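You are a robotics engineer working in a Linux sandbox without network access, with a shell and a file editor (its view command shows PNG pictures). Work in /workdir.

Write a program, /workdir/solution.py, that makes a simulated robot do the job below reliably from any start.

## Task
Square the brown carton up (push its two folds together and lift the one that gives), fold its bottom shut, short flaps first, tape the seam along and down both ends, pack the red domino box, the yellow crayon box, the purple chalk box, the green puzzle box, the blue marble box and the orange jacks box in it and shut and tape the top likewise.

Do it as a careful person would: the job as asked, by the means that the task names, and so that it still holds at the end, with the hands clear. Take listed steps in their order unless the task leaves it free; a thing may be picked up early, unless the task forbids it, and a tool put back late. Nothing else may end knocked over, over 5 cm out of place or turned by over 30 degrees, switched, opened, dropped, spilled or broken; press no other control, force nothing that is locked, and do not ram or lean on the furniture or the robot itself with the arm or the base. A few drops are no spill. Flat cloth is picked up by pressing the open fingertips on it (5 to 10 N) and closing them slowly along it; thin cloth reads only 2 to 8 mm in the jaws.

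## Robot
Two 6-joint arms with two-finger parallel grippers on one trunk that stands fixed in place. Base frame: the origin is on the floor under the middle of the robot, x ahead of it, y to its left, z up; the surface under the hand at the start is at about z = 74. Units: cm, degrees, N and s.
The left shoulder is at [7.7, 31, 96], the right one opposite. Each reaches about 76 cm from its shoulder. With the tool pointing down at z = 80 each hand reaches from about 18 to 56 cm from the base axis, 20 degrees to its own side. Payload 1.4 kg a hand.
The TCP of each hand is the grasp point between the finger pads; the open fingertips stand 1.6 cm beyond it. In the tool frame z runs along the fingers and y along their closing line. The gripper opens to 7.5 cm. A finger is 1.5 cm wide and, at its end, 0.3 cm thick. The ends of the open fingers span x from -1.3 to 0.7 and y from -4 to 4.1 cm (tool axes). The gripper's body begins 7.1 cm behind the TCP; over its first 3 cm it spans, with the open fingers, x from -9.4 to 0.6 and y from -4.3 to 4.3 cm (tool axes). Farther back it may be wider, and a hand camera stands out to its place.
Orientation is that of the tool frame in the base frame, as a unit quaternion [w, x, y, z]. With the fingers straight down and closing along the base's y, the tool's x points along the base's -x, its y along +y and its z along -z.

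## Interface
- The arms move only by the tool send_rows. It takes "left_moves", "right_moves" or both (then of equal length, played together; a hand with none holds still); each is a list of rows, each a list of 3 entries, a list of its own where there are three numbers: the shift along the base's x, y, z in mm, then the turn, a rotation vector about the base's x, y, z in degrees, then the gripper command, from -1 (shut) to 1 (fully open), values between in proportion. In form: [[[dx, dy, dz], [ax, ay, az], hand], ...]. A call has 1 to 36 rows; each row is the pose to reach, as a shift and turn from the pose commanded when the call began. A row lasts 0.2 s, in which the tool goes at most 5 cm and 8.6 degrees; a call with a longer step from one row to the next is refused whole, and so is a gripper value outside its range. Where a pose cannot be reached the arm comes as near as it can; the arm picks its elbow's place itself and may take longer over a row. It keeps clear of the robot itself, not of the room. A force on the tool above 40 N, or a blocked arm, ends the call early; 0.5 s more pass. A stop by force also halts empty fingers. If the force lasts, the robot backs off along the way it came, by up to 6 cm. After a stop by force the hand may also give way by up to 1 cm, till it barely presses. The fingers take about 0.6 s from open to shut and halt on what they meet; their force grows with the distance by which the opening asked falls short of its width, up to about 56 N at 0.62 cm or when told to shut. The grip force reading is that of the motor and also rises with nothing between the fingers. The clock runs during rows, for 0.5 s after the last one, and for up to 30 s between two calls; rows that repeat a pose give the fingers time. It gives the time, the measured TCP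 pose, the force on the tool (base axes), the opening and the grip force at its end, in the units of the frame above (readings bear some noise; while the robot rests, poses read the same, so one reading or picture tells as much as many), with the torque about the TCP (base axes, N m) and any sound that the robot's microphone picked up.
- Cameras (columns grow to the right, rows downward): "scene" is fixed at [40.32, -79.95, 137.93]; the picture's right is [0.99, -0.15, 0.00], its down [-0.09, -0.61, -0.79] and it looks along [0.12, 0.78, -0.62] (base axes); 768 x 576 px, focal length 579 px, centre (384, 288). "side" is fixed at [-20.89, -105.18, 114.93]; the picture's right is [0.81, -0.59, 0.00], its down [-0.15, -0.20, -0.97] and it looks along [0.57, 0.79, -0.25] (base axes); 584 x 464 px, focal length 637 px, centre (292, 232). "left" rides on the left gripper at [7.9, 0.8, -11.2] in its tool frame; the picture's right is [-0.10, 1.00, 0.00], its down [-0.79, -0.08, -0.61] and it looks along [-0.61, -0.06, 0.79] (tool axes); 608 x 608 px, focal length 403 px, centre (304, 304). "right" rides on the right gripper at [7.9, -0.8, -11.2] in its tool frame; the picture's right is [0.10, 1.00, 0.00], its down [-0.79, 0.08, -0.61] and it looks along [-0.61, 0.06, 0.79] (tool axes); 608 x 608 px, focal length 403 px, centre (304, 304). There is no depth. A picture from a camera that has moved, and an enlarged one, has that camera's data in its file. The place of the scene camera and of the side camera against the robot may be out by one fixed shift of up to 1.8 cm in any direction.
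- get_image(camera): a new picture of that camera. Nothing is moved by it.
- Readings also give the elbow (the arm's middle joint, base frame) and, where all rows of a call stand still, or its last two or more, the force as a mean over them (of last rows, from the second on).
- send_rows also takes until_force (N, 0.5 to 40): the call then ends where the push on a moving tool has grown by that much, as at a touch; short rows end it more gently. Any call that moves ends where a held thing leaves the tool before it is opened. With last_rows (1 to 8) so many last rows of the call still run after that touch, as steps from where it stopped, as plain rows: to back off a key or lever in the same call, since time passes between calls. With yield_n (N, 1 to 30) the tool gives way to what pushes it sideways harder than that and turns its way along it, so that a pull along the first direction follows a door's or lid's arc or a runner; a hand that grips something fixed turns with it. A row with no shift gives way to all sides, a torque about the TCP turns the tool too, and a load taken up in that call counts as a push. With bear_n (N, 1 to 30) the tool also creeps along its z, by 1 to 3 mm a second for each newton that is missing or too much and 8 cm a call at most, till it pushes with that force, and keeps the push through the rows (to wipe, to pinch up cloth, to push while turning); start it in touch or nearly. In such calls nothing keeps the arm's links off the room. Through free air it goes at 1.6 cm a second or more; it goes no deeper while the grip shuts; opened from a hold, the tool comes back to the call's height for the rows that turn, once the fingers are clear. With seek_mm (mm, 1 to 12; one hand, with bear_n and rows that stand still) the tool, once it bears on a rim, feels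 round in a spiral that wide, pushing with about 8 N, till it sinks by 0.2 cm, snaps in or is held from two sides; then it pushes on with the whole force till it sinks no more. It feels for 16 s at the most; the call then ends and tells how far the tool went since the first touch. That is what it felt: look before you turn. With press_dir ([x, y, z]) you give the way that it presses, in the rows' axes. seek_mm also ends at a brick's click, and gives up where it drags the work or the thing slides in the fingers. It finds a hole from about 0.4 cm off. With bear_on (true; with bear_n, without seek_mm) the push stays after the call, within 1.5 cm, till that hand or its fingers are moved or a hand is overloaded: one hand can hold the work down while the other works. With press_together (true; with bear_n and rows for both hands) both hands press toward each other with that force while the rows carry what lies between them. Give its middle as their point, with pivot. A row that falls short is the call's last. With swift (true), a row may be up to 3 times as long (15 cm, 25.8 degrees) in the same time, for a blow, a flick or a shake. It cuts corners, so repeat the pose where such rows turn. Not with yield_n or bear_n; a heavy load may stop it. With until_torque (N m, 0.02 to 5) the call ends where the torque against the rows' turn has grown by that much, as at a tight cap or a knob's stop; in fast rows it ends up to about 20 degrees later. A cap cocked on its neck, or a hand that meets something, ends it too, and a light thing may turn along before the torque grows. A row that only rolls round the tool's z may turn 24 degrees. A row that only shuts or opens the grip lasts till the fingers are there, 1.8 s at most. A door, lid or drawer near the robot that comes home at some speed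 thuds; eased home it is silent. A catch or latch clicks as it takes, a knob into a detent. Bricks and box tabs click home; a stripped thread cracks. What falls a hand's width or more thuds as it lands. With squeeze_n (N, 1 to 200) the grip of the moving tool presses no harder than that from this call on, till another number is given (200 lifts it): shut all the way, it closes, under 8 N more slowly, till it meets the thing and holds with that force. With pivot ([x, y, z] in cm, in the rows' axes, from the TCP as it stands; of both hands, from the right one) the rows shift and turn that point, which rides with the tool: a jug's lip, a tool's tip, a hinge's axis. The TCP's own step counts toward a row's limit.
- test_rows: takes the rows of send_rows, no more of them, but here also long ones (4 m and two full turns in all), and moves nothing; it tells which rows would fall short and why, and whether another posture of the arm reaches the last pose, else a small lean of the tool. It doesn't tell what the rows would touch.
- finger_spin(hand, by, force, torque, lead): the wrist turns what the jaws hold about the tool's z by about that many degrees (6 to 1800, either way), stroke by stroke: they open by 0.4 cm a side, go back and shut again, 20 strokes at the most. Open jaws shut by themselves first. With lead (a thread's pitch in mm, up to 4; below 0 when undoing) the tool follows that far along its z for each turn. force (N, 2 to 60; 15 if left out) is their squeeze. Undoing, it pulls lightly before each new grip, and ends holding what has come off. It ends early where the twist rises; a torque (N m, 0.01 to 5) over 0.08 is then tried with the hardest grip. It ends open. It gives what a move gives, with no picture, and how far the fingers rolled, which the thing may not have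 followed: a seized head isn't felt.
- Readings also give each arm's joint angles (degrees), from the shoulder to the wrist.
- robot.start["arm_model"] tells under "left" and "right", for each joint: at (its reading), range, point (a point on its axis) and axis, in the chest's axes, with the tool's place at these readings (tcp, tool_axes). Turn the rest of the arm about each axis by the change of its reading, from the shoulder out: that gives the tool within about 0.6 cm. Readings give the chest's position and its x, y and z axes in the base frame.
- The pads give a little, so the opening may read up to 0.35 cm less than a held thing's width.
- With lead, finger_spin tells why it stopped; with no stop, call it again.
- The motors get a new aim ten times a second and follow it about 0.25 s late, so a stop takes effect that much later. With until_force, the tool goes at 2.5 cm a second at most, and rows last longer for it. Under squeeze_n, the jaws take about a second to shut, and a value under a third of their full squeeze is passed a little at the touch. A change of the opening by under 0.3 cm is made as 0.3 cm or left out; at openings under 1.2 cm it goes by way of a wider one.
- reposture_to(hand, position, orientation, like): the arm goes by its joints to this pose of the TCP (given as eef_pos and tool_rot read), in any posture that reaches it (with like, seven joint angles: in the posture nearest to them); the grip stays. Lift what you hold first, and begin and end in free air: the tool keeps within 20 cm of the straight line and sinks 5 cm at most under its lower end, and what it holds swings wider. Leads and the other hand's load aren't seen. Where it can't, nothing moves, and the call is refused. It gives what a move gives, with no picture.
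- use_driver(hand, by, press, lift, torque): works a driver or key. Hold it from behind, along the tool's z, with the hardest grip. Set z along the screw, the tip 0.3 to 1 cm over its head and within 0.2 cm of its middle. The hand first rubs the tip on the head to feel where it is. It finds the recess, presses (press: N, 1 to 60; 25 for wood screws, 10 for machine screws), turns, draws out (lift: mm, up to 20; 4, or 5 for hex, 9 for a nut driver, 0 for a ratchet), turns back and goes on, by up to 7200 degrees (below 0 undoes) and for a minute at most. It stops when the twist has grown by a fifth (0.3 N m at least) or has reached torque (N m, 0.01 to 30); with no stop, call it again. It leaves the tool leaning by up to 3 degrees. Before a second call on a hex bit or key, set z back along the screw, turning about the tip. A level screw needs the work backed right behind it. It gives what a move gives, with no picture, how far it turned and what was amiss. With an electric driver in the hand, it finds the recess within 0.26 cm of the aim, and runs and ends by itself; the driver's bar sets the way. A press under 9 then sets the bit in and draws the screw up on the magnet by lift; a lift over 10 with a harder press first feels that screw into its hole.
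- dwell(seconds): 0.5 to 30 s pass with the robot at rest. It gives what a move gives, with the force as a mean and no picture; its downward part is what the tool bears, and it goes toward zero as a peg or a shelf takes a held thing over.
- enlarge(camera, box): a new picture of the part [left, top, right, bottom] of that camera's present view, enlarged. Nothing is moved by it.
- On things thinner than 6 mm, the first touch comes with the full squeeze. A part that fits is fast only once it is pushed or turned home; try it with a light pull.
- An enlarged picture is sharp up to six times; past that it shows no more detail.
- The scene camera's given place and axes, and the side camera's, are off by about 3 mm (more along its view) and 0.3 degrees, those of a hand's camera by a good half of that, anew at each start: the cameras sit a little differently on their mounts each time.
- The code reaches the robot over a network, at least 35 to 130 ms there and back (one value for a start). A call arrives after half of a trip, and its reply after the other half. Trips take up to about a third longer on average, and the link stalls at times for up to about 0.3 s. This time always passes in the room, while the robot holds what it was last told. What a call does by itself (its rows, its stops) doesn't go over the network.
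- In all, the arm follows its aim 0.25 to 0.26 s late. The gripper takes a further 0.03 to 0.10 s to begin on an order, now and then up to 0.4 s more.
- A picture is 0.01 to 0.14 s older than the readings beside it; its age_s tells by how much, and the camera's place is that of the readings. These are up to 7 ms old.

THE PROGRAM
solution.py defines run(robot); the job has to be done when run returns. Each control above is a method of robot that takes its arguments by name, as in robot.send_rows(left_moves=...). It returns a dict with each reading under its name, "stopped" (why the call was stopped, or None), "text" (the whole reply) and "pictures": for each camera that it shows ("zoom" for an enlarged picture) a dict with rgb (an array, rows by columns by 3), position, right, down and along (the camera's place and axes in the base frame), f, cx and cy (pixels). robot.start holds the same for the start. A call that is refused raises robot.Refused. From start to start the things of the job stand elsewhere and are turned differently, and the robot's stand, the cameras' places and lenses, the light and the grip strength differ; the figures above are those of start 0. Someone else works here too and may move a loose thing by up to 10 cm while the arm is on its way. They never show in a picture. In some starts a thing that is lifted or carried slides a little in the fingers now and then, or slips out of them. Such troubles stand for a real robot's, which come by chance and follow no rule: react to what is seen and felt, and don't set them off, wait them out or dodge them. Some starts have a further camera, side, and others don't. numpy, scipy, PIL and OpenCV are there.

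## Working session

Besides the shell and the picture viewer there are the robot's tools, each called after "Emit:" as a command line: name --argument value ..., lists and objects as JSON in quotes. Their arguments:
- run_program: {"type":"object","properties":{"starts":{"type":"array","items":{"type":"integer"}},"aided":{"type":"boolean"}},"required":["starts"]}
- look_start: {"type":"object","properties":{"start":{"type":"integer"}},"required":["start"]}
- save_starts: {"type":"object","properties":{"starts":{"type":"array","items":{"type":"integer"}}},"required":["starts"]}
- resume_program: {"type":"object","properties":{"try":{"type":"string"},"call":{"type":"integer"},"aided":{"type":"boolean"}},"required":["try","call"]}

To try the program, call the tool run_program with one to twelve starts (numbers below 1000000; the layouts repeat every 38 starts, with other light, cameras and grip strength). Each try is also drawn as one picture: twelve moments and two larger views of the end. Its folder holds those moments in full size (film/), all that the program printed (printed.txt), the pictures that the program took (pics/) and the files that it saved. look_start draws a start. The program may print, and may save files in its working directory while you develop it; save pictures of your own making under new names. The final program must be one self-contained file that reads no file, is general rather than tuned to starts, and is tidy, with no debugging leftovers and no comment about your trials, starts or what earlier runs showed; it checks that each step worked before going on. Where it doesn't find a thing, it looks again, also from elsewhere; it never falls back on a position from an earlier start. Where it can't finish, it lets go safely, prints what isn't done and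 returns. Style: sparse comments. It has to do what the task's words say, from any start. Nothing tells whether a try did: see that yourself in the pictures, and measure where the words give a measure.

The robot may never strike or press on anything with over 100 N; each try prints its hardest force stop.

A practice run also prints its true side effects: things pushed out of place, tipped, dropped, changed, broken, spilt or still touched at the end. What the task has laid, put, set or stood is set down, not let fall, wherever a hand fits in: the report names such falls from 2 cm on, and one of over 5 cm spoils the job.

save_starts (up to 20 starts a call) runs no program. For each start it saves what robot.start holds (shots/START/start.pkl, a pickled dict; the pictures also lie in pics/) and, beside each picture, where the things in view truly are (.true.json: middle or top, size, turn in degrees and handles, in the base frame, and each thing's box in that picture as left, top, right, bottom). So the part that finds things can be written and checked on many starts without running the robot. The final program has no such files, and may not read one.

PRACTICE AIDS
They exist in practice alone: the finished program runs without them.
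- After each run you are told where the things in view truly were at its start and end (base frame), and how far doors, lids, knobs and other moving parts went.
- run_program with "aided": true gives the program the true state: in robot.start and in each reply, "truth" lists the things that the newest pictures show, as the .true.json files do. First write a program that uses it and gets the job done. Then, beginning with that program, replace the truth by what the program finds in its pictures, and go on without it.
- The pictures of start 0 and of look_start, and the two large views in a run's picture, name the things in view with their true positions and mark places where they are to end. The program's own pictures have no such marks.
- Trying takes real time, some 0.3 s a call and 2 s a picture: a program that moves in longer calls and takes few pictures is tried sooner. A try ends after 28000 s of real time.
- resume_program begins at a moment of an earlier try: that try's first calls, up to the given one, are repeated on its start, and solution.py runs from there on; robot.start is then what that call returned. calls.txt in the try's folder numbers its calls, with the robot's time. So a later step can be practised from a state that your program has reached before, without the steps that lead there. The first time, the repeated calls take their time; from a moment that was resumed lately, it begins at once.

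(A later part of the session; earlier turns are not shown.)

```bash
cd /workdir; cat src2/i_job.py
```

```text
# ---------------------------------------------------------------- the job

class Job(Gunner):
    """The steps of the job."""

    def make_room(self):
        """Chooses the place to work at, and clears it and the carton's way there."""
        edge = max(next((x for x in range(10, 50) if self.table.inset([(x, y, TABLE)]) > 0), 32) for y in (-8, -20))
        self.spot = vec(np.clip(edge + 11, 43, 49), -13)
        start, end = self.where("carton"), placed(*(self.spot - (0, 11)), -90)
        self.zones = [block((-22.5, 22.5), (-14, 14), (-1, 9), None, blend(start, end, t)) for t in np.linspace(0, 1, 5)]
        self.zones.append(block((-16.5, 20), (-14.5, 14.5), (-1, 9), None, placed(*self.spot, -90)))
        self.stage_gun()
        for name in sorted(TOYS, key=lambda n: self.where(n)[0, 3]):
            rim = apply(self.where(name), self.things[name][0].rows[:, 0])
            if any(zone.outside(rim).min() < 0 for zone in self.zones):
                self.move_toy(name, lambda: self.waiting_places(name))
        self.zones = self.zones[-2:]

    def waiting_places(self, name):
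        places = self.free_places(name, np.arange(24, 66, 3), np.arange(-4, 42, 3), (-60, -20, 20, 90), self.zones)
        base = self.bot.arm["left"].base
        places.sort(key=lambda p: max(45, np.linalg.norm(p[1][:3, 3] - base)) / 8 - min(p[0], 4.5) + abs(p[1][1, 0]))
        return [T for room, T in places[:60] if room > 1]

    def see_sleeve(self, guess, angles, reach):
        """Finds the carton on its long wall, and the angle of its end walls; the guess is for the lower wall's middle."""
        def attempt(views, angle, T, reach):
            return locate(views, carton(0, angle), T @ pose((WIDE * cosd(angle), 0, 0)), reach, 2 * reach)

        self.bot.stand_back(apply(guess, carton(0).corners[::3]))
        views = [self.bot.view("scene", guess[:3, 3] + 6 * Z, 30)]
        seen = max((attempt(views, a, guess, reach) for a in angles), key=lambda s: s.merit)
        for step in (6, 3, 1):
            wall = seen.shape.wall
            T = seen.T @ pose((-WIDE * cosd(wall), 0, 0))
            others = [attempt(views, a, T, 0.5) for a in (wall - step, wall + step) if a > 1]
            seen = max([seen] + others, key=lambda s: s.merit)
        self.things["carton"] = seen.shape, seen.T
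        if not seen.sure:
            self.see_carton([carton(0, a) for a in (2, 25, 50, 70, 90, 110)], reach=4, free=HANDS)
        return self.things["carton"][0].wall

    def square(self):
        """Holds the left fold, and lifts the right one up and over, far enough for the creases to take."""
        bot, beyond = self.bot, 138
        for _ in range(4):
            shape, T = self.things["carton"]
            wall = self.see_sleeve(T @ pose((-WIDE * cosd(shape.wall), 0, 0)), (2, 25, 50, 70, 90), 3)
            if abs(wall - 90) <= 5:
                return
            if wall < 8:
                self.things["carton"] = FLAT, self.where("carton")
                self.lay_out(self.spot - (0, 11))
            elif wall > 50:
                beyond += 1.2 * (90 - wall)
            self.raise_fold(beyond)
        raise Failure("the carton does not stay square")

    def raise_fold(self, beyond):
        bot, (shape, T) = self.bot, self.things["carton"]
        C = T @ pose((-WIDE * cosd(shape.wall), 0, 0))
        u, v = C[:3, 0], C[:3, 1]

        def finger(x, z, lean):
            return reaching(apply(C, (x, 0, z)), aim(leaning(u, lean), -v))

        def fold_at(angle, lean=28):
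            deep = np.interp(angle, (2, 30), (0, 1))
            T = finger(LONG + 2 * WIDE * cosd(angle) + 0.5 * deep + slack, floor + 2 * WIDE * sind(angle), lean)
            return shifted(T, T[:3, 2] * (0.3 + 1.2 * deep))

        slack = floor = 0.0
        flat = shape.wall < 8
        bot.jaws(left=0, right=0, rows=2)
        self.approach(left=finger(-12.5, 6, 36), right=finger(28.5, 6, 28) if flat else shifted(fold_at(shape.wall), 3 * (u + Z)))
        bot.move(left=finger(-12.5, 1.2, 36), right=finger(28.5, 1.2, 28) if flat else shifted(fold_at(shape.wall), 2 * u), step=1.5)
        bot.settle(*HANDS)
        if flat:
            bot.move(left=finger(-12.5, 0, 36), right=finger(28.5, 0, 28), push=each(-3 * Z), rows=3)
            floor, low = bot.miss("right")[2], bot.miss("left")[2]
            bot.move(right=finger(28.5, floor + 0.3, 28), push={"right": 0 * Z}, rows=2)
            bot.settle("right", within=0.15)
            bot.move(left=finger(-11, low, 36), right=finger(26, floor + 0.3, 28), rows=4,
                     push={"left": 4 * u - 3 * Z, "right": -4 * u})
            bot.press(left=9 * u - 3 * Z, right=-9 * u)
            stay, slack = bot.miss("left") @ u, bot.miss("right") @ u
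            expect(abs(slack - stay) < 3, "the fingers have missed the carton's folds")
            bot.move(left=finger(stay - 11, low, 36), right=finger(26 + slack, floor + 2.8, 28), step=0.7)
            most = 27 * bot.arm["left"].strength(bot.goal("left"), 27 * u - 3 * Z)
            bot.press(left=most * u - 3 * Z, right=-most * u, rows=8)
        else:
            stay, low, most = 0.0, 0.0, 8.0
            bot.move(left=finger(-12.5, 0, 36), push={"left": -3 * Z}, rows=3)
            bot.move(left=finger(-11, 0, 36), right=fold_at(shape.wall), rows=4)
        for angle, force in ((20, most), (30, 14), (45, 8), (60, 4), (75, 2), (88, 2)):
            if angle > shape.wall:
                bot.move(right=fold_at(angle), push={"left": force * u - 3 * Z, "right": -force * u}, step=1.0)
                expect(np.linalg.norm(bot.miss("right")) < 4, "the fold does not rise")
        bot.move(right=fold_at(97, 45), left=finger(stay - 11, low, 42), push={"right": -2 * u - 2 * Z}, step=1)
        bot.press(right=-1.5 * u - 9 * Z)
        bot.move(left=[finger(-13, 1, 42), finger(-18, 5, 42), finger(-27, 10, 42)], push={"left": 0 * Z})
        for angle, lean, force in ((110, 40, 8), (122, 30, 6), (beyond, 20, 6)):
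            bot.move(right=fold_at(min(angle, beyond), lean), push={"right": -u - force * Z}, step=1.0)
        bot.robot.dwell(seconds=6)
        bot.move(right=[fold_at(a, 25) for a in (125, 110, 95) if a < beyond], push={"right": -2 * Z}, step=1.5)
        bot.move(right=[shifted(fold_at(80, 25), 2 * u + Z), shifted(fold_at(80, 25), 5 * (u + Z))], push={"right": 0 * Z})
        self.things["carton"] = carton(0), shifted(C, -3 * u)

    def tumble(self, offset, after, place, quarter=90):
        """Clamps the end walls between three fingertips, lifts the carton and rolls its near side up."""
        bot, (before, T) = self.bot, self.things["carton"]
        start = T @ pose(before.middle * Z + offset)
        end = placed(*place, -90) @ pose(after.middle * Z, rot(X, -quarter)) @ pose(offset)
        corners = apply(inv(start) @ T, before.corners)
        low = min((corners @ rot(X, -a)[2]).min() for a in np.linspace(0, quarter, 7))
        lifted = [shifted(F, (TABLE + 1.8 - low - F[2, 3]) * Z) for F in (start, end)]
        frames = [start] + [blend(*lifted, t) for t in np.linspace(0, 1, 7)] + [end]

        def grip(tilt, spin):
            toward = rot(X, -spin) @ Y
            return reaching(-(LONG + 0.3) * X, aim(X * cosd(tilt) + toward * sind(tilt), toward), vec(-1.3, 0, 1.6))

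        def merit(G):
            room = min(self.clearance(apply(F @ G, outline(6.0)), ["carton"]) for F in (start, end))
            return min(bot.arm["left"].margin(*(F @ G for F in frames)) / 6, room, 2.5) + (start @ G)[2, 2] / 9

        G = max((grip(*angles) for angles in product((16, 22, 29, 35), (20, 28, 35, 43, 50))), key=merit)
        expect(merit(G) > 0, "the left hand has no room beside the carton")

        def hands(F, out, up=0.0):
            u, v = F[:3, 0], np.cross(Z, F[:3, 0])
            R = aim(leaning(-u, 45), -v * cosd(15) + (Z - u) * sind(15) * sind(45))
            right = reaching(F[:3, 3] + u * (LONG + 0.3 + out) + up * Z, R, vec(0.7, 0, 1.6))
            return {"left": shifted(F @ G, up * Z - out * u), "right": right}

        def squeeze(F):
            return {"left": 5.5 * F[:3, 0], "right": -5.5 * F[:3, 0]}

        bot.jaws(left=5.6, right=0, rows=2)
        self.approach(**hands(start, 4, 2))
        bot.move(**hands(start, 1.2))
        bot.settle(*HANDS)
        bot.move(**hands(start, 0), push=squeeze(start), rows=6)
        out = (bot.miss("right") - bot.miss("left")) @ start[:3, 0] / 2
        expect(abs(out) < 1.5, "the fingers have missed the carton's end walls")
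        bot.move(**hands(frames[1], out), step=1.0)
        bot.move(**{h: [hands(F, out)[h] for F in frames[2:-1]] for h in HANDS}, push=squeeze(end), step=1, turn=3.5)
        bot.move(**hands(end, out, -0.3), step=0.6)
        bot.move(**hands(end, 1.5, -0.3), push=each(0 * Z), rows=6)
        bot.move(**hands(end, 4.5, 2))
        self.see_carton([after, before], placed(*place, -90), 3, 8, HANDS)
        expect(self.things["carton"][0] is after, "the carton has not turned over")

    def set_on_end(self, after, place):
        """Pinches the upper long flap of the lying carton, and rolls the carton onto its far end."""
        bot, arm, (before, T) = self.bot, self.bot.arm["left"], self.things["carton"]
        far, near = before.corners[:, 1].max(), before.corners[:, 1].min()
        pivots = T @ pose(far * Y), placed(*place, -90) @ pose(-(WIDE + BOARD) * Y)
        frames = [shifted(blend(*pivots, t * t), min(1.5, 9 * t, 9 - 9 * t) * Z) @ pose(R=rot(X, -90 * t)) @ pose(-far * Y)
                  for t in np.linspace(0, 1, 10)]

        def pinch(x, lean, deep):
            R = aim(Y * cosd(lean) + X * sind(lean), Y * sind(lean) - X * cosd(lean))
            return reaching((x, near + deep, 2 * WIDE + 1.5 * BOARD), R, vec(-0.3, 0, 1.2))

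        def merit(G):
            room = before.clearance(apply(G, outline(3.0))).min()
            margins = [arm.margin(frames[0] @ G) + 8, arm.margin(frames[-1] @ shifted(G, -4.5 * Y))]
            return min(*margins, 6, 30 * room - 9) + G[1, 3] - near - abs(G[0, 3]) / 2

        G = max((pinch(*p) for p in product((1, 0, -2, -4), (45, 52, 60, 68), (2.6, 3.2, 4))), key=merit)
        clear = shifted(G, (near - 2.6 - G[1, 3]) * Y - X)
        bot.jaws(left=4.5, rows=2)
        self.approach(left=T @ clear)
        bot.settle("left")
        bot.move(left=T @ G, step=1.2)
        bot.settle("left", tries=1)
        bot.jaws(left=0, squeeze=30, rows=6)
        held = 0.1 < bot.width("left") < 1.2
        if held:
            bot.move(left=[F @ G for F in frames[1:]] + [shifted(frames[-1] @ G, -0.2 * Z)], step=1.2, turn=4)
        bot.jaws(left=3.5)
        bot.move(left=frames[-1 if held else 0] @ clear, step=1.5)
        self.see_carton([after, before], placed(*place, -90), 3, 8, HANDS)
        expect(self.things["carton"][0] is after, "the carton has not come to stand")

    def stand(self):
        self.set_on_end(carton(-90), self.spot)

    def upper(self, flaps):
        """The standing carton's shape, with these angles of the flaps that are up."""
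        if self.things["carton"][0].roll < 0:
            return carton(-90, 90, flaps, OPEN)
        return carton(90, 90, SHUT, flaps)

    def hinges(self):
        shape, T = self.things["carton"]
        return shifted(T, (shape.middle + HINGE - 0.1) * Z)

    def fold_short_flaps(self, most):
        bot, B = self.bot, self.hinges()
        u = B[:3, 0]

        def inward(hand, angle):
            return bot.arm[hand].side * u * cosd(angle) - Z * sind(angle)

        def on_flap(hand, angle, off=0.5, radius=5.8):
            s = bot.arm[hand].side
            p = apply(B, (-s * LONG, 0, -BOARD)) + radius * inward(hand, angle - 90) - off * inward(hand, angle)
            return reaching(p, aim(leaning(s * u, np.interp(angle, (0, 45, 90, 135), (56, 40, 32, 22))), -s * u))

        bot.jaws(left=5, right=5, rows=2)
        self.approach(**both(on_flap, 0, 4))
        bot.settle(*HANDS)
        bot.move(**both(on_flap, 0))
        force = 2.0
        for angle in [*range(12, most, 16), most]:
            bot.move(**both(on_flap, angle), push={h: force * inward(h, angle) for h in HANDS}, step=1)
            lags = [-bot.miss(h) @ inward(h, angle) for h in HANDS]
            force = np.clip(force + 1.5 * np.mean(lags) + 0.3, 1, 8)
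        bot.move(**{h: [on_flap(h, 90), on_flap(h, 60)] for h in HANDS}, push=each(0 * Z), step=1.5)
        bot.move(**both(on_flap, 30, 2, 9))
        expect(max(lags) < 2.5, "the short flaps do not fold")
        self.see_carton([self.upper((0, 65, 0, 65))], reach=2)

    def fold_far_flap(self):
        """Both hands pinch it at its root and turn it in; the right hand ends pressing it down."""
        bot, B = self.bot, self.hinges()
        u, v = B[:3, 0], B[:3, 1]

        def pinch(hand, angle, radius, x=5.8, lean=32, beyond=0.0, back=0.0, off=0.0, tilt=None):
            s = bot.arm[hand].side
            R = rot(u, angle if tilt is None else tilt) @ aim(leaning(s * u, lean), -s * u)
            p = apply(B, (-s * x, WIDE + beyond, 0)) + rot(u, angle) @ (radius * Z + off * v)
            return reaching(p - back * R[:, 2], R)

        def end_grip(angle, back=0.0):
            return pinch("left", angle, 5.5, x=8.2, lean=74, back=back)

        def pin(angle, off):
            return pinch("right", angle, 5.5, x=1.5, lean=45, off=off, tilt=5)

        bot.jaws(left=6, right=6)
        bot.move(**both(pinch, 15, 10.5, beyond=2.2))
        bot.settle(*HANDS)
        bot.move(**both(pinch, 15, 5, beyond=1), step=1.2)
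        bot.move(**both(pinch, 15, 1.3), step=1)
        bot.settle(*HANDS, tries=1)
        bot.move(**both(pinch, 15, 0.8), opening=each(1.5), rows=6)
        bot.jaws(left=0, right=0, squeeze=25, rows=5)
        expect(all(0.1 < bot.width(h) < 1.2 for h in HANDS), "the fingers have missed the far flap")
        bot.move(**both(pinch, 51, 0.8), push=each(-2.5 * Z), turn=3)
        bot.move(left=bot.goal("left"), opening={"left": 2}, push={"left": 0 * Z, "right": -5 * Z}, rows=3)
        bot.move(left=[pinch("left", 51, 4, x=7.5, lean=45), end_grip(51)], step=1.2, turn=5)
        bot.settle("left", tries=1)
        bot.jaws(left=0, rows=5)
        expect(0.1 < bot.width("left") < 1.2, "the fingers have missed the far flap's end")
        bot.press(left=-6 * Z, right=0 * Z)
        bot.jaws(right=2)
        bot.move(right=pinch("right", 51, 0.8, back=10), step=1.5)
        bot.move(left=end_grip(74), push={"left": -7 * Z}, turn=2.5)
        bot.jaws(right=0)
        bot.move(right=[shifted(bot.goal("right"), 3 * Z), pin(73, 4)])
        bot.settle("right")
        bot.move(right=pin(73, 0.3), step=1)
        bot.press(right=-13 * Z - 1.5 * v, left=0 * Z)
        bot.move(left=shifted(end_grip(74), 1.1 * Z), opening={"left": 3}, rows=5)
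        bot.move(left=shifted(end_grip(74, 5), 1.1 * Z), step=1.2)
        bot.move(right=pin(90, 0.3), push={"right": -17 * Z}, step=0.5)
        bot.move(left=shifted(end_grip(74, 5), 9 * Z))
        expect(abs(bot.miss("right")[2]) < 1.3, "the far flap is not down")
        far_shut = (0, 90, 90, 90) if self.things["carton"][0].roll < 0 else (90, 90, 0, 90)
        self.see_carton([self.upper(far_shut)], reach=2.5)

    def fold_near_flap(self):
        """The left hand pushes it over, and ends pressing on both long flaps."""
        bot, B = self.bot, self.hinges()
        u, v, arm = B[:3, 0], B[:3, 1], bot.arm["left"]
        pinned, drift, more = bot.miss("right") @ v, 0.0, 0.0

        def on_flap(angle, off=0.0):
            R = rot(u, np.interp(angle, (0, 90), (20, 0))) @ aim(leaning(u, 40), -u)
            arm.tip = vec(0.5, -1.8 * np.sign(R[:, 1] @ v), 1.6)
            return reaching(apply(B, (-3, drift - WIDE, 0)) + rot(u, -angle) @ (5.9 * Z - (0.4 + off) * v), R, arm.tip)

        bot.jaws(left=3.6)
        bot.travel("left", shifted(on_flap(0, 1.5), 5 * Z))
        bot.settle("left")
        bot.move(left=on_flap(0, 1.5), step=1.5)
        for angle, force in ((0, 1), (10, 3.5), (20, 5.5), (32, 6.5), (45, 7.5), (60, 8.5), (75, 9.5), (90, 11)):
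            way = rot(u, -angle) @ v
            push = (force + more) * way
            bot.move(left=on_flap(angle), push={"left": push, "right": -19 * Z - v * (push @ v)}, step=1, rows=3)
            drift = bot.miss("right") @ v - pinned
            more = np.clip(more - 1.5 * (bot.tip("left") - apply(on_flap(angle), arm.tip)) @ way, -1, 5)
        arm.tip = FINGERTIP
        bot.press(left=-24 * Z, right=-3 * Z)
        bot.move(right=shifted(bot.goal("right"), 5 * Z + 3 * u), push={"right": 0 * Z}, step=1)
        expect(abs(bot.tip("left")[2] - B[2, 3] - 0.7) < 1.3, "the long flaps are not down")
        self.see_carton([self.upper(SHUT)], reach=2, free=["right"])

    def hold_down(self):
        """The left hand presses on the seam near its left end."""
        bot, B = self.bot, self.hinges()
        T = reaching(apply(B, (-8.3, 0, 0.4)), aim(leaning(B[:3, 0], 40), -B[:3, 0]), vec(0.5, 0, 1.6))
        if not np.any(bot.arm["left"].push):
            bot.jaws(left=3.6, rows=2)
            self.approach(left=shifted(T, 5 * Z))
        elif gap(bot.goal("left"), T)[0] > 2.5:
            bot.move(left=shifted(bot.goal("left"), 2 * Z), push={"left": 0 * Z}, step=0.6)
        else:
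            return
        bot.move(left=shifted(T, 2.2 * Z))
        bot.move(left=T, push={"left": -18 * Z}, step=0.6)

    def tape_half(self, length):
        """Tapes the right end, and sees that the tape then reaches this far along the seam."""
        bot = self.bot
        for force in (5, 6, 7):
            if not self.held:
                self.pick_gun()
            if not np.any(bot.arm["left"].push):
                self.hold_down()
            self.strip(self.hinges(), force, self.hold_down)
            self.put("right", self.gun_rest, 5.5)
            self.see_gun()
            if length > 15:
                self.let_up()
            B = self.hinges()
            close = self.glance("right", apply(B, (6, 0, -2)), 30, B[:3, 0] - 0.4 * X)
            views = self.see_carton([self.upper(SHUT)], reach=2, views=[close] if close else [])
            down, along = self.tape_seen(self.hinges(), views)
            if down > 4 and along > length:
                return self.let_up()
        raise Failure("the tape does not stick")

    def let_up(self):
        if np.any(self.bot.arm["left"].push):
            self.bot.move(left=shifted(self.bot.goal("left"), 4 * Z), push={"left": 0 * Z}, step=1)
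            self.see_carton(free=HANDS)

    def fold_and_tape(self, most):
        self.slide(self.spot)
        self.fold_short_flaps(most)
        self.fold_far_flap()
        self.fold_near_flap()
        self.tape_half(12)
        self.slide(self.spot, turn=180)
        self.tape_half(20.5)

    def turn_over(self):
        lying, upright = carton(-180, 90, SHUT, OPEN), carton(90, 90, SHUT, OPEN)
        self.tumble(vec(0, -2.5, 1.8), lying, self.spot + (2, -4))
        self.set_on_end(upright, self.spot - (1, 9))
```

```bash
cd /workdir; cat src2/d_bot.py
```

```text
# ---------------------------------------------------------------- motion

FINGER = np.array([(0.7, 0, 1.6), (-1.3, 0, 1.6), (0.7, 0.3, 1.6), (-1.3, 0.3, 1.6), (0.7, 0, -0.5), (-3.2, 0, -0.5),
                   (-1, 1.0, -0.5), (0.7, 0, -3), (-5.6, 0, -3), (-1.5, 2.0, -3), (0.7, 0, -6.5), (-8.8, 0, -6.5),
                   (-0.5, 3.3, -6.5), (-4, 3.5, -6.5)])
PALM = np.array([(x, y, z) for x in (-9.4, -4.4, 0.6) for y in (-4.5, 0, 4.5) for z in (-7.1, -11)])
LENS, SIGHT = vec(7.9, 0, -11.2), unit(vec(-0.61, 0, 0.79))
FINGER_EDGES = [(0, 4), (4, 7), (7, 10), (1, 5), (5, 8), (8, 11), (2, 6), (3, 6), (6, 9), (9, 12), (9, 13), (13, 11)]
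MOST_LEAD = 9.2
TRUNK = np.array([(0, y, 85, 11) for y in range(-36, 37, 9)] + [(0, 0, z, 8) for z in range(95, 140, 9)], float)


@lru_cache(maxsize=None)
def outline(opening):
    """Points strewn over the hand, in the tool's frame."""
    finger = np.vstack([np.linspace(FINGER[i], FINGER[j], 4) for i, j in FINGER_EDGES]) + (0, opening / 2, 0)
    camera = LENS + 1.6 * np.vstack([np.eye(3), -np.eye(3)])
    neck = [(-4.4 + 3.8 * cosd(a), 3.8 * sind(a), z) for a in range(0, 360, 45) for z in (-14, -18)]
    return np.vstack([finger, finger * (1, -1, 1), PALM, camera, np.linspace(LENS, (1, 0, -12), 4), neck])


class Arm(Linkage):
    """What one arm is meant to do, and the command that makes its soft joints do it."""

    def __init__(self, hand):
        super().__init__(hand)
        self.name, self.nominal, self.mount = hand, Linkage(hand), np.zeros(6)
        self.goal = self.sent = self.turning = None
        self.opening, self.push, self.way, self.trim = 7.5, np.zeros(3), np.zeros(6), np.zeros(6)
        self.lag = np.array([-STICTION, STICTION])
        self.carry()

    def carry(self, shape=None, grip=np.eye(4), weight=0.0, tip=FINGERTIP):
        """What the hand holds, the tool's pose in that thing's frame, its weight and the tool's point that counts."""
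        self.load = apply(inv(grip), shape.rows[::3, 0]) if shape else np.zeros((0, 3))
        self.grip, self.weight, self.tip = grip, weight, tip

    def strength(self, T, push):
        """The share of this push that the arm can give before it counts as blocked."""
        q = self.ik(T)[0]
        return min(1.0, MOST_LEAD / (gap(self.fk(q + self.give(q, push, self.tip)), self.fk(q))[0] + 1e-6))

    def command(self, T, push):
        q, push = self.ik(T)[0], push * self.strength(T, push)
        moved = np.abs(q - self.turning) > 0.15
        self.way = np.where(moved, np.sign(q - self.turning), self.way)
        self.turning = np.where(moved, q, self.turning)
        lead = self.give(q, push, self.tip)
        if self.weight:
            lead += self.give(q, Z * self.weight, apply(inv(self.grip), 2.5 * Z))
        q = np.clip(q + lead + self.trim + np.where(self.way > 0, self.lag[1], self.lag[0]), Q_LOW, Q_HIGH)
        q[2] = max(q[2], FORE_BEND + 6)
        return self.nominal.fk(q)

    def learn(self, before, now):
        """Notes by how much each joint has stopped short of its command, after a move through free air."""
        short = np.clip(self.nominal.ik(self.sent)[0] - now, -2.5, 2.5)
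        for side, sign in enumerate((-1, 1)):
            telling = (self.way == sign) & ((now - before) * sign > 2)
            self.lag[side] += 0.35 * telling * (short - self.lag[side])

    def pieces(self, q, opening):
        """The arm as convex pieces, each of points and a radius."""
        shoulder, elbow, pitch, wrist, T = self.chain(q)
        fingers = [(apply(T, (FINGER + (0, opening / 2, 0)) * (1, s, 1)), 0.0) for s in (-1, 1)]
        links = ((apply(T, (-4.4, 0, -12)), wrist, 3.8, 2), (wrist, pitch, 4.6, 3), (pitch, elbow, 3.8, 6),
                 (elbow, shoulder, 4.3, 6), (apply(T, LENS), apply(T, (1, 0, -13)), 1.6, 3))
        return fingers + [(apply(T, PALM), 0.0)] + [(np.linspace(a, b, n), r) for a, b, r, n in links]

    def balls(self, q, opening=None):
        pieces = self.pieces(q, self.opening if opening is None else opening) + [(apply(self.fk(q), self.load), 0.0)]
        return np.vstack([np.column_stack([pts, np.full(len(pts), r)]) for pts, r in pieces])


def distance(balls, others):
    return (np.linalg.norm(balls[:, None, :3] - others[:, :3], axis=2) - balls[:, 3:] - others[:, 3]).min()


class Bot:
    """Moves the hands through poses given in the base frame, and takes pictures."""

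    def __init__(self, robot):
        self.robot, self.last, self.heard = robot, robot.start, ""
        self.arm = {h: Arm(h) for h in HANDS}
        self.scene, self.scene_error = robot.start["pictures"]["scene"], np.zeros(6)
        self.obstacles, self.gains = {}, {}
        for h, arm in self.arm.items():
            arm.opening, arm.turning = self.width(h), self.joints(h)
            arm.sent, arm.goal = self.reported(h), self.read(h)

    def reported(self, hand):
        w, x, y, z = self.last[hand + "_tool_rot"]
        return pose(self.last[hand + "_eef_pos"], Rotation.from_quat([x, y, z, w]).as_matrix())

    def joints(self, hand):
        return self.arm[hand].nominal.ik(self.reported(hand))[0]

    def read(self, hand):
        return self.arm[hand].fk(self.joints(hand))

    def goal(self, hand):
        return self.arm[hand].goal

    def width(self, hand):
        return float(self.last[hand + "_gripper_width"])

    def tip(self, hand):
        return apply(self.read(hand), self.arm[hand].tip)

    def miss(self, hand):
        return self.tip(hand) - apply(self.goal(hand), self.arm[hand].tip)

    def send(self, rows, opening=None, **options):
        """Sends commands as they are, splitting long steps. Returns the reason if they were cut short."""
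        rows = {h: [self.arm[h].sent] + r for h, r in rows.items()}
        fine = {h: [] for h in rows}
        for i in range(1, len(next(iter(rows.values())))):
            steps = np.array([gap(r[i - 1], r[i]) for r in rows.values()]) / (4.9, 8.4)
            n = max(1, int(np.ceil(steps.max())))
            for h, r in rows.items():
                fine[h] += [blend(r[i - 1], r[i], (k + 1) / n) for k in range(n)]
        count, grips = len(next(iter(fine.values()))), {}
        for h in fine:
            arm = self.arm[h]
            old, arm.opening = arm.opening, (opening or {}).get(h, arm.opening)
            grips[h] = np.clip(2 * np.linspace(old, arm.opening, count + 1)[1:] / 7.5 - 1, -1, 1)
        for first in range(0, count, 36):
            moves = {}
            for h, r in fine.items():
                arm = self.arm[h]
                moves[h + "_moves"] = [[(10 * (T[:3, 3] - arm.sent[:3, 3])).tolist(),
                                        to_rotvec(T[:3, :3] @ arm.sent[:3, :3].T).tolist(), float(grip)]
                                       for T, grip in zip(r[first:first + 36], grips[h][first:])]
                arm.sent = r[first:first + 36][-1]
            self.last = self.robot.send_rows(**moves, **options)
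            self.heard += "".join(line for line in self.last["text"].splitlines() if line.startswith("heard"))
            why = self.last["stopped"] or "; ".join(str(v) for k, v in self.last.items() if "out of reach" in k)
            if why:
                for h in fine:
                    self.arm[h].sent = self.reported(h)
                # a pinched flap that turns on its crease is reported as lost, though the jaws still have it
                lost = re.search(r"row (\d+) \((\w+) hand\).*left the tool", why)
                if lost and not self.arm[lost[2]].weight and self.width(lost[2]) > 0.1:
                    return self.send({h: r[min(first + int(lost[1]), count - 1):] for h, r in fine.items()}, **options)
                for h in fine:
                    self.arm[h].goal, self.arm[h].push, self.arm[h].trim = self.read(h), np.zeros(3), np.zeros(6)
                return why
        return None

    def play(self, poses, push=None, **options):
        """One row for each pose; a hand's push changes evenly to the new one on the way."""
        poses = {**{h: [self.goal(h)] for h in push or {}}, **poses}
        count, rows = max(len(p) for p in poses.values()), {}
        for h, path in poses.items():
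            arm = self.arm[h]
            old, new = arm.push, np.asarray((push or {}).get(h, arm.push), float)
            rows[h] = [arm.command(path[min(i, len(path) - 1)], old + (new - old) * (i + 1) / count)
                       for i in range(count)]
            arm.goal, arm.push = path[-1], new
        why = self.send(rows, **options)
        if why:
            raise (Slipped if "left the tool" in why else Failure)(why)

    def move(self, step=2.5, turn=6.0, rows=1, **ways):
        """Straight lines through each hand's waypoints; the hands pass their waypoints together."""
        options = {k: ways.pop(k) for k in list(ways) if k not in HANDS}
        ways = {h: [self.goal(h)] + (w if isinstance(w, list) else [w]) for h, w in ways.items()}
        poses = {h: [] for h in ways}
        for i in range(1, max(len(w) for w in ways.values())):
            ends = {h: (w[min(i - 1, len(w) - 1)], w[min(i, len(w) - 1)]) for h, w in ways.items()}
            n = max(max(gap(*e)[0] / step, gap(*e)[1] / turn) for e in ends.values())
            n = max(rows, int(np.ceil(n - 1e-6)))
            for h, e in ends.items():
                poses[h] += [self.arm[h].eased(blend(*e, (k + 1) / n), self.arm[h].tip) for k in range(n)]
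        if not options and not any(np.any(self.arm[h].push) for h in poses):
            poses = {h: path + path[-1:] * 2 for h, path in poses.items()}
        self.play(poses, **options)

    def press(self, rows=4, **forces):
        self.play({h: [self.goal(h)] * rows for h in forces}, forces)

    def settle(self, *hands, within=0.2, tries=3):
        """In free air: trims the commands until the tips are where they are meant to be."""
        for _ in range(tries):
            off = [h for h in hands if np.linalg.norm(self.miss(h)) > within]
            if not off:
                break
            for h in off:
                arm = self.arm[h]
                error = arm.ik(arm.goal)[0] - self.joints(h)
                error[np.abs(error) < 0.2 * STICTION + 0.05] = 0
                reverse = error * arm.way < 0
                arm.trim = np.clip(arm.trim + np.where(reverse, 0.3, 0.9) * error, -2.5, 2.5)
                arm.way = np.where(error != 0, np.sign(error), arm.way)
            self.play({h: [self.goal(h)] * 2 for h in off})

    def jaws(self, rows=4, squeeze=None, **widths):
        """Sets the openings, in cm."""
        for h, w in widths.items():
            self.arm[h].opening = w
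        options = {} if squeeze is None else {"squeeze_n": squeeze}
        self.send({h: [self.arm[h].sent] * rows for h in widths}, **options)

    def room(self, hand, q, opening=None, but=()):
        """How far the arm, at these joint angles, keeps from the table, the things, the trunk and the other arm."""
        other = self.arm[OTHER[hand]]
        balls = self.arm[hand].balls(q, opening)
        outer = balls[np.linalg.norm(balls[:, :3] - self.arm[hand].base, axis=1) > 20]
        gaps = [distance(balls, other.balls(other.ik(other.goal)[0])) - 1.5, distance(outer, TRUNK)]
        gaps += [(shape.clearance(apply(inv(T), balls[:, :3])) - balls[:, 3]).min()
                 for name, (shape, T) in self.obstacles.items() if name not in but]
        return min(gaps + ([] if "table" in but else [(balls[:, 2] - balls[:, 3]).min() - TABLE - 3]))

    def route(self, hand, stations, step):
        arm, path = self.arm[hand], [stations[0]]
        for a, b in zip(stations, stations[1:]):
            probe = [arm.fk(a + (b - a) * t) for t in np.linspace(0, 1, 5)]
            n = 4 * max(max(gap(A, B)[0] / step, gap(A, B)[1] / (2 * step)) for A, B in zip(probe, probe[1:]))
            path += list(np.linspace(a, b, int(np.ceil(n)) + 1)[1:])
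        return path

    def travel(self, hand, goal, step=3.5):
        """Goes by the joints, over or round whatever is in the way."""
        arm = self.arm[hand]
        ends = [self.goal(hand), arm.eased(goal, arm.tip)]
        if arm.margin(ends[1]) < -1:
            raise Failure(f"the {hand} hand cannot reach {goal[:3, 3].round()}")
        qs = [arm.ik(T)[0] for T in ends]
        tight = [min(self.room(hand, q), 2.5) - 0.3 for q in qs]

        def aside(T, up, back):
            U = shifted(T, up * Z + back * unit((arm.base - T[:3, 3]) * (1, 1, 0)))
            return arm.ik(arm.eased(U, arm.tip))[0]

        def slack(path, floor):
            least = np.inf
            for i, q in enumerate(path):
                wanted = min(2.5, tight[0] + 0.5 * i, tight[1] + 0.5 * (len(path) - 1 - i))
                least = min(least, self.room(hand, q) - wanted)
                if least < floor:
                    break
            return least

        detours = [(0, 0), (5, 0), (10, 0), (16, 2), (3, 9), (11, 10), (20, 10), (8, 18)]
        best = (-np.inf, None)
        for first, second in sorted(((a, b) for a in detours for b in detours), key=lambda p: np.sum(p)):
            vias = [aside(T, *d) for T, d in zip(ends, (first, second)) if any(d)]
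            if all((q > Q_LOW).all() and (q < Q_HIGH).all() for q in vias):
                path = self.route(hand, [qs[0], *vias, qs[1]], step)
                best = max(best, (slack(path, best[0]), path), key=lambda b: b[0])
                if best[0] >= 0:
                    break
        if best[0] < -2:
            raise Failure(f"the {hand} hand finds no free way to {goal[:3, 3].round()}")
        arm.trim = np.zeros(6)
        self.play({hand: [arm.fk(q) for q in best[1][1:]] + [ends[1]] * 3})
        if not arm.weight:
            arm.learn(best[1][max(-5, -len(best[1]))], self.joints(hand))

    def veil(self, hand, q, points):
        """The share of the points that the arm, at these joint angles, hides from the scene camera."""
        balls, eye = self.arm[hand].balls(q), np.asarray(self.scene["position"])
        rays = (points - eye) / np.linalg.norm(points - eye, axis=1, keepdims=True)
        off = np.linalg.norm(np.cross(balls[:, None, :3] - eye, rays), axis=2)
        return (off < 1.25 * balls[:, 3:] + 2.5).any(0).mean()

    def rests(self, hand):
        """Joint angles at which the hand is up and out of the way."""
        arm = self.arm[hand]
        turns = [rot(Z, arm.side * azimuth) for azimuth in range(-30, 76, 15)]
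        poses = [pose(arm.base + R @ vec(r, 0, 6), R @ aim(leaning(X, 10), -X)) for R in turns for r in (19, 28)]
        return [q for q, _ in map(arm.ik, poses) if self.room(hand, q) > 5]

    def stand_back(self, points, hands=HANDS):
        """Takes the hands up and out of the scene camera's way to the points."""
        for h in hands:
            arm = self.arm[h]
            now = arm.ik(arm.goal)[0]
            choices = [now] * int(self.room(h, now) > 3) + self.rests(h)
            if choices:
                q = min(choices, key=lambda q: self.veil(h, q, points) + 0.002 * gap(arm.fk(q), arm.goal)[0])
                if q is not now:
                    self.travel(h, arm.fk(q))

    def make_way(self, hand, *poses):
        """Takes the other arm back if it is near the hand's way through these poses."""
        arm, other = self.arm[hand], self.arm[OTHER[hand]]
        stations = [arm.ik(arm.eased(T, arm.tip))[0] for T in (arm.goal, *poses)]
        way = np.vstack([arm.balls(a + t * (b - a)) for a, b in zip(stations, stations[1:]) for t in (0.5, 0.75, 1)])
        if not np.any(other.push) and distance(way, other.balls(other.ik(other.goal)[0])) < 6:
            rest = max(self.rests(other.name), default=None,
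                       key=lambda q: min(12, distance(way, other.balls(q))) - 0.02 * gap(other.fk(q), other.goal)[0])
            if rest is not None:
                self.travel(other.name, other.fk(rest))

    def picture(self, camera, around=None, radius=0.0):
        """A new picture; of the scene camera, enlarged about a point."""
        if camera in HANDS:
            self.last = self.robot.dwell(seconds=0.5)
        if around is None or camera != "scene":
            return self.robot.get_image(camera=camera)["pictures"][camera]
        whole = View(self.scene, camera_pose(self.scene))
        height, width = whole.free.shape
        half = np.array([4 / 3, 1]) * whole.f * radius / np.linalg.norm(around - whole.T[:3, 3])
        half *= min(1.0, width / 2 / half[0], height / 2 / half[1])
        middle = np.clip(whole.project(around), half, (width, height) - half)
        box = [int(c) for c in (*(middle - half), *(middle + half))]
        return self.robot.enlarge(camera=camera, box=box)["pictures"]["zoom"]

    def lens(self, view):
        """The true pose of a view's camera, as far as the errors of the robot are known."""
        if view.camera not in HANDS:
            return nudged(view.given, self.scene_error)
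        arm = self.arm[view.camera]
        return nudged(arm.fk(view.joints) @ inv(arm.nominal.fk(view.joints)) @ view.given, arm.mount)

    def view(self, camera, around=None, radius=0.0, picture=None):
        picture = picture or self.picture(camera, around, radius)
        view = View(picture, camera_pose(picture))
        view.camera, view.given = camera, view.T
        view.joints = self.joints(camera) if camera in HANDS else None
        view.T = self.lens(view)
        for h, arm in self.arm.items():
            pieces = arm.pieces(self.joints(h), self.width(h))
            for pts, radius in pieces[:3] if h == camera else pieces:
                view.cover(pts, 1.25 * radius + (0.6 if h == camera else 1.2))
        if self.gains.get(camera) is None:
            self.gains[camera] = view.cast()
        view.develop(np.ones(3) if self.gains[camera] is None else self.gains[camera])
        return view


def camera_pose(picture):
    left, _, right = np.linalg.svd(np.column_stack([picture[k] for k in ("right", "down", "along")]).astype(float))
    return pose(picture["position"], left @ right)


def watching(target, eye, side):
    """The tool's pose with its camera at the eye and the target in the free upper half of the picture."""
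    sight = rot(Y, 14) @ SIGHT
    return reaching(eye, aim(np.asarray(target) - eye, side) @ aim(sight, X).T, LENS)
```

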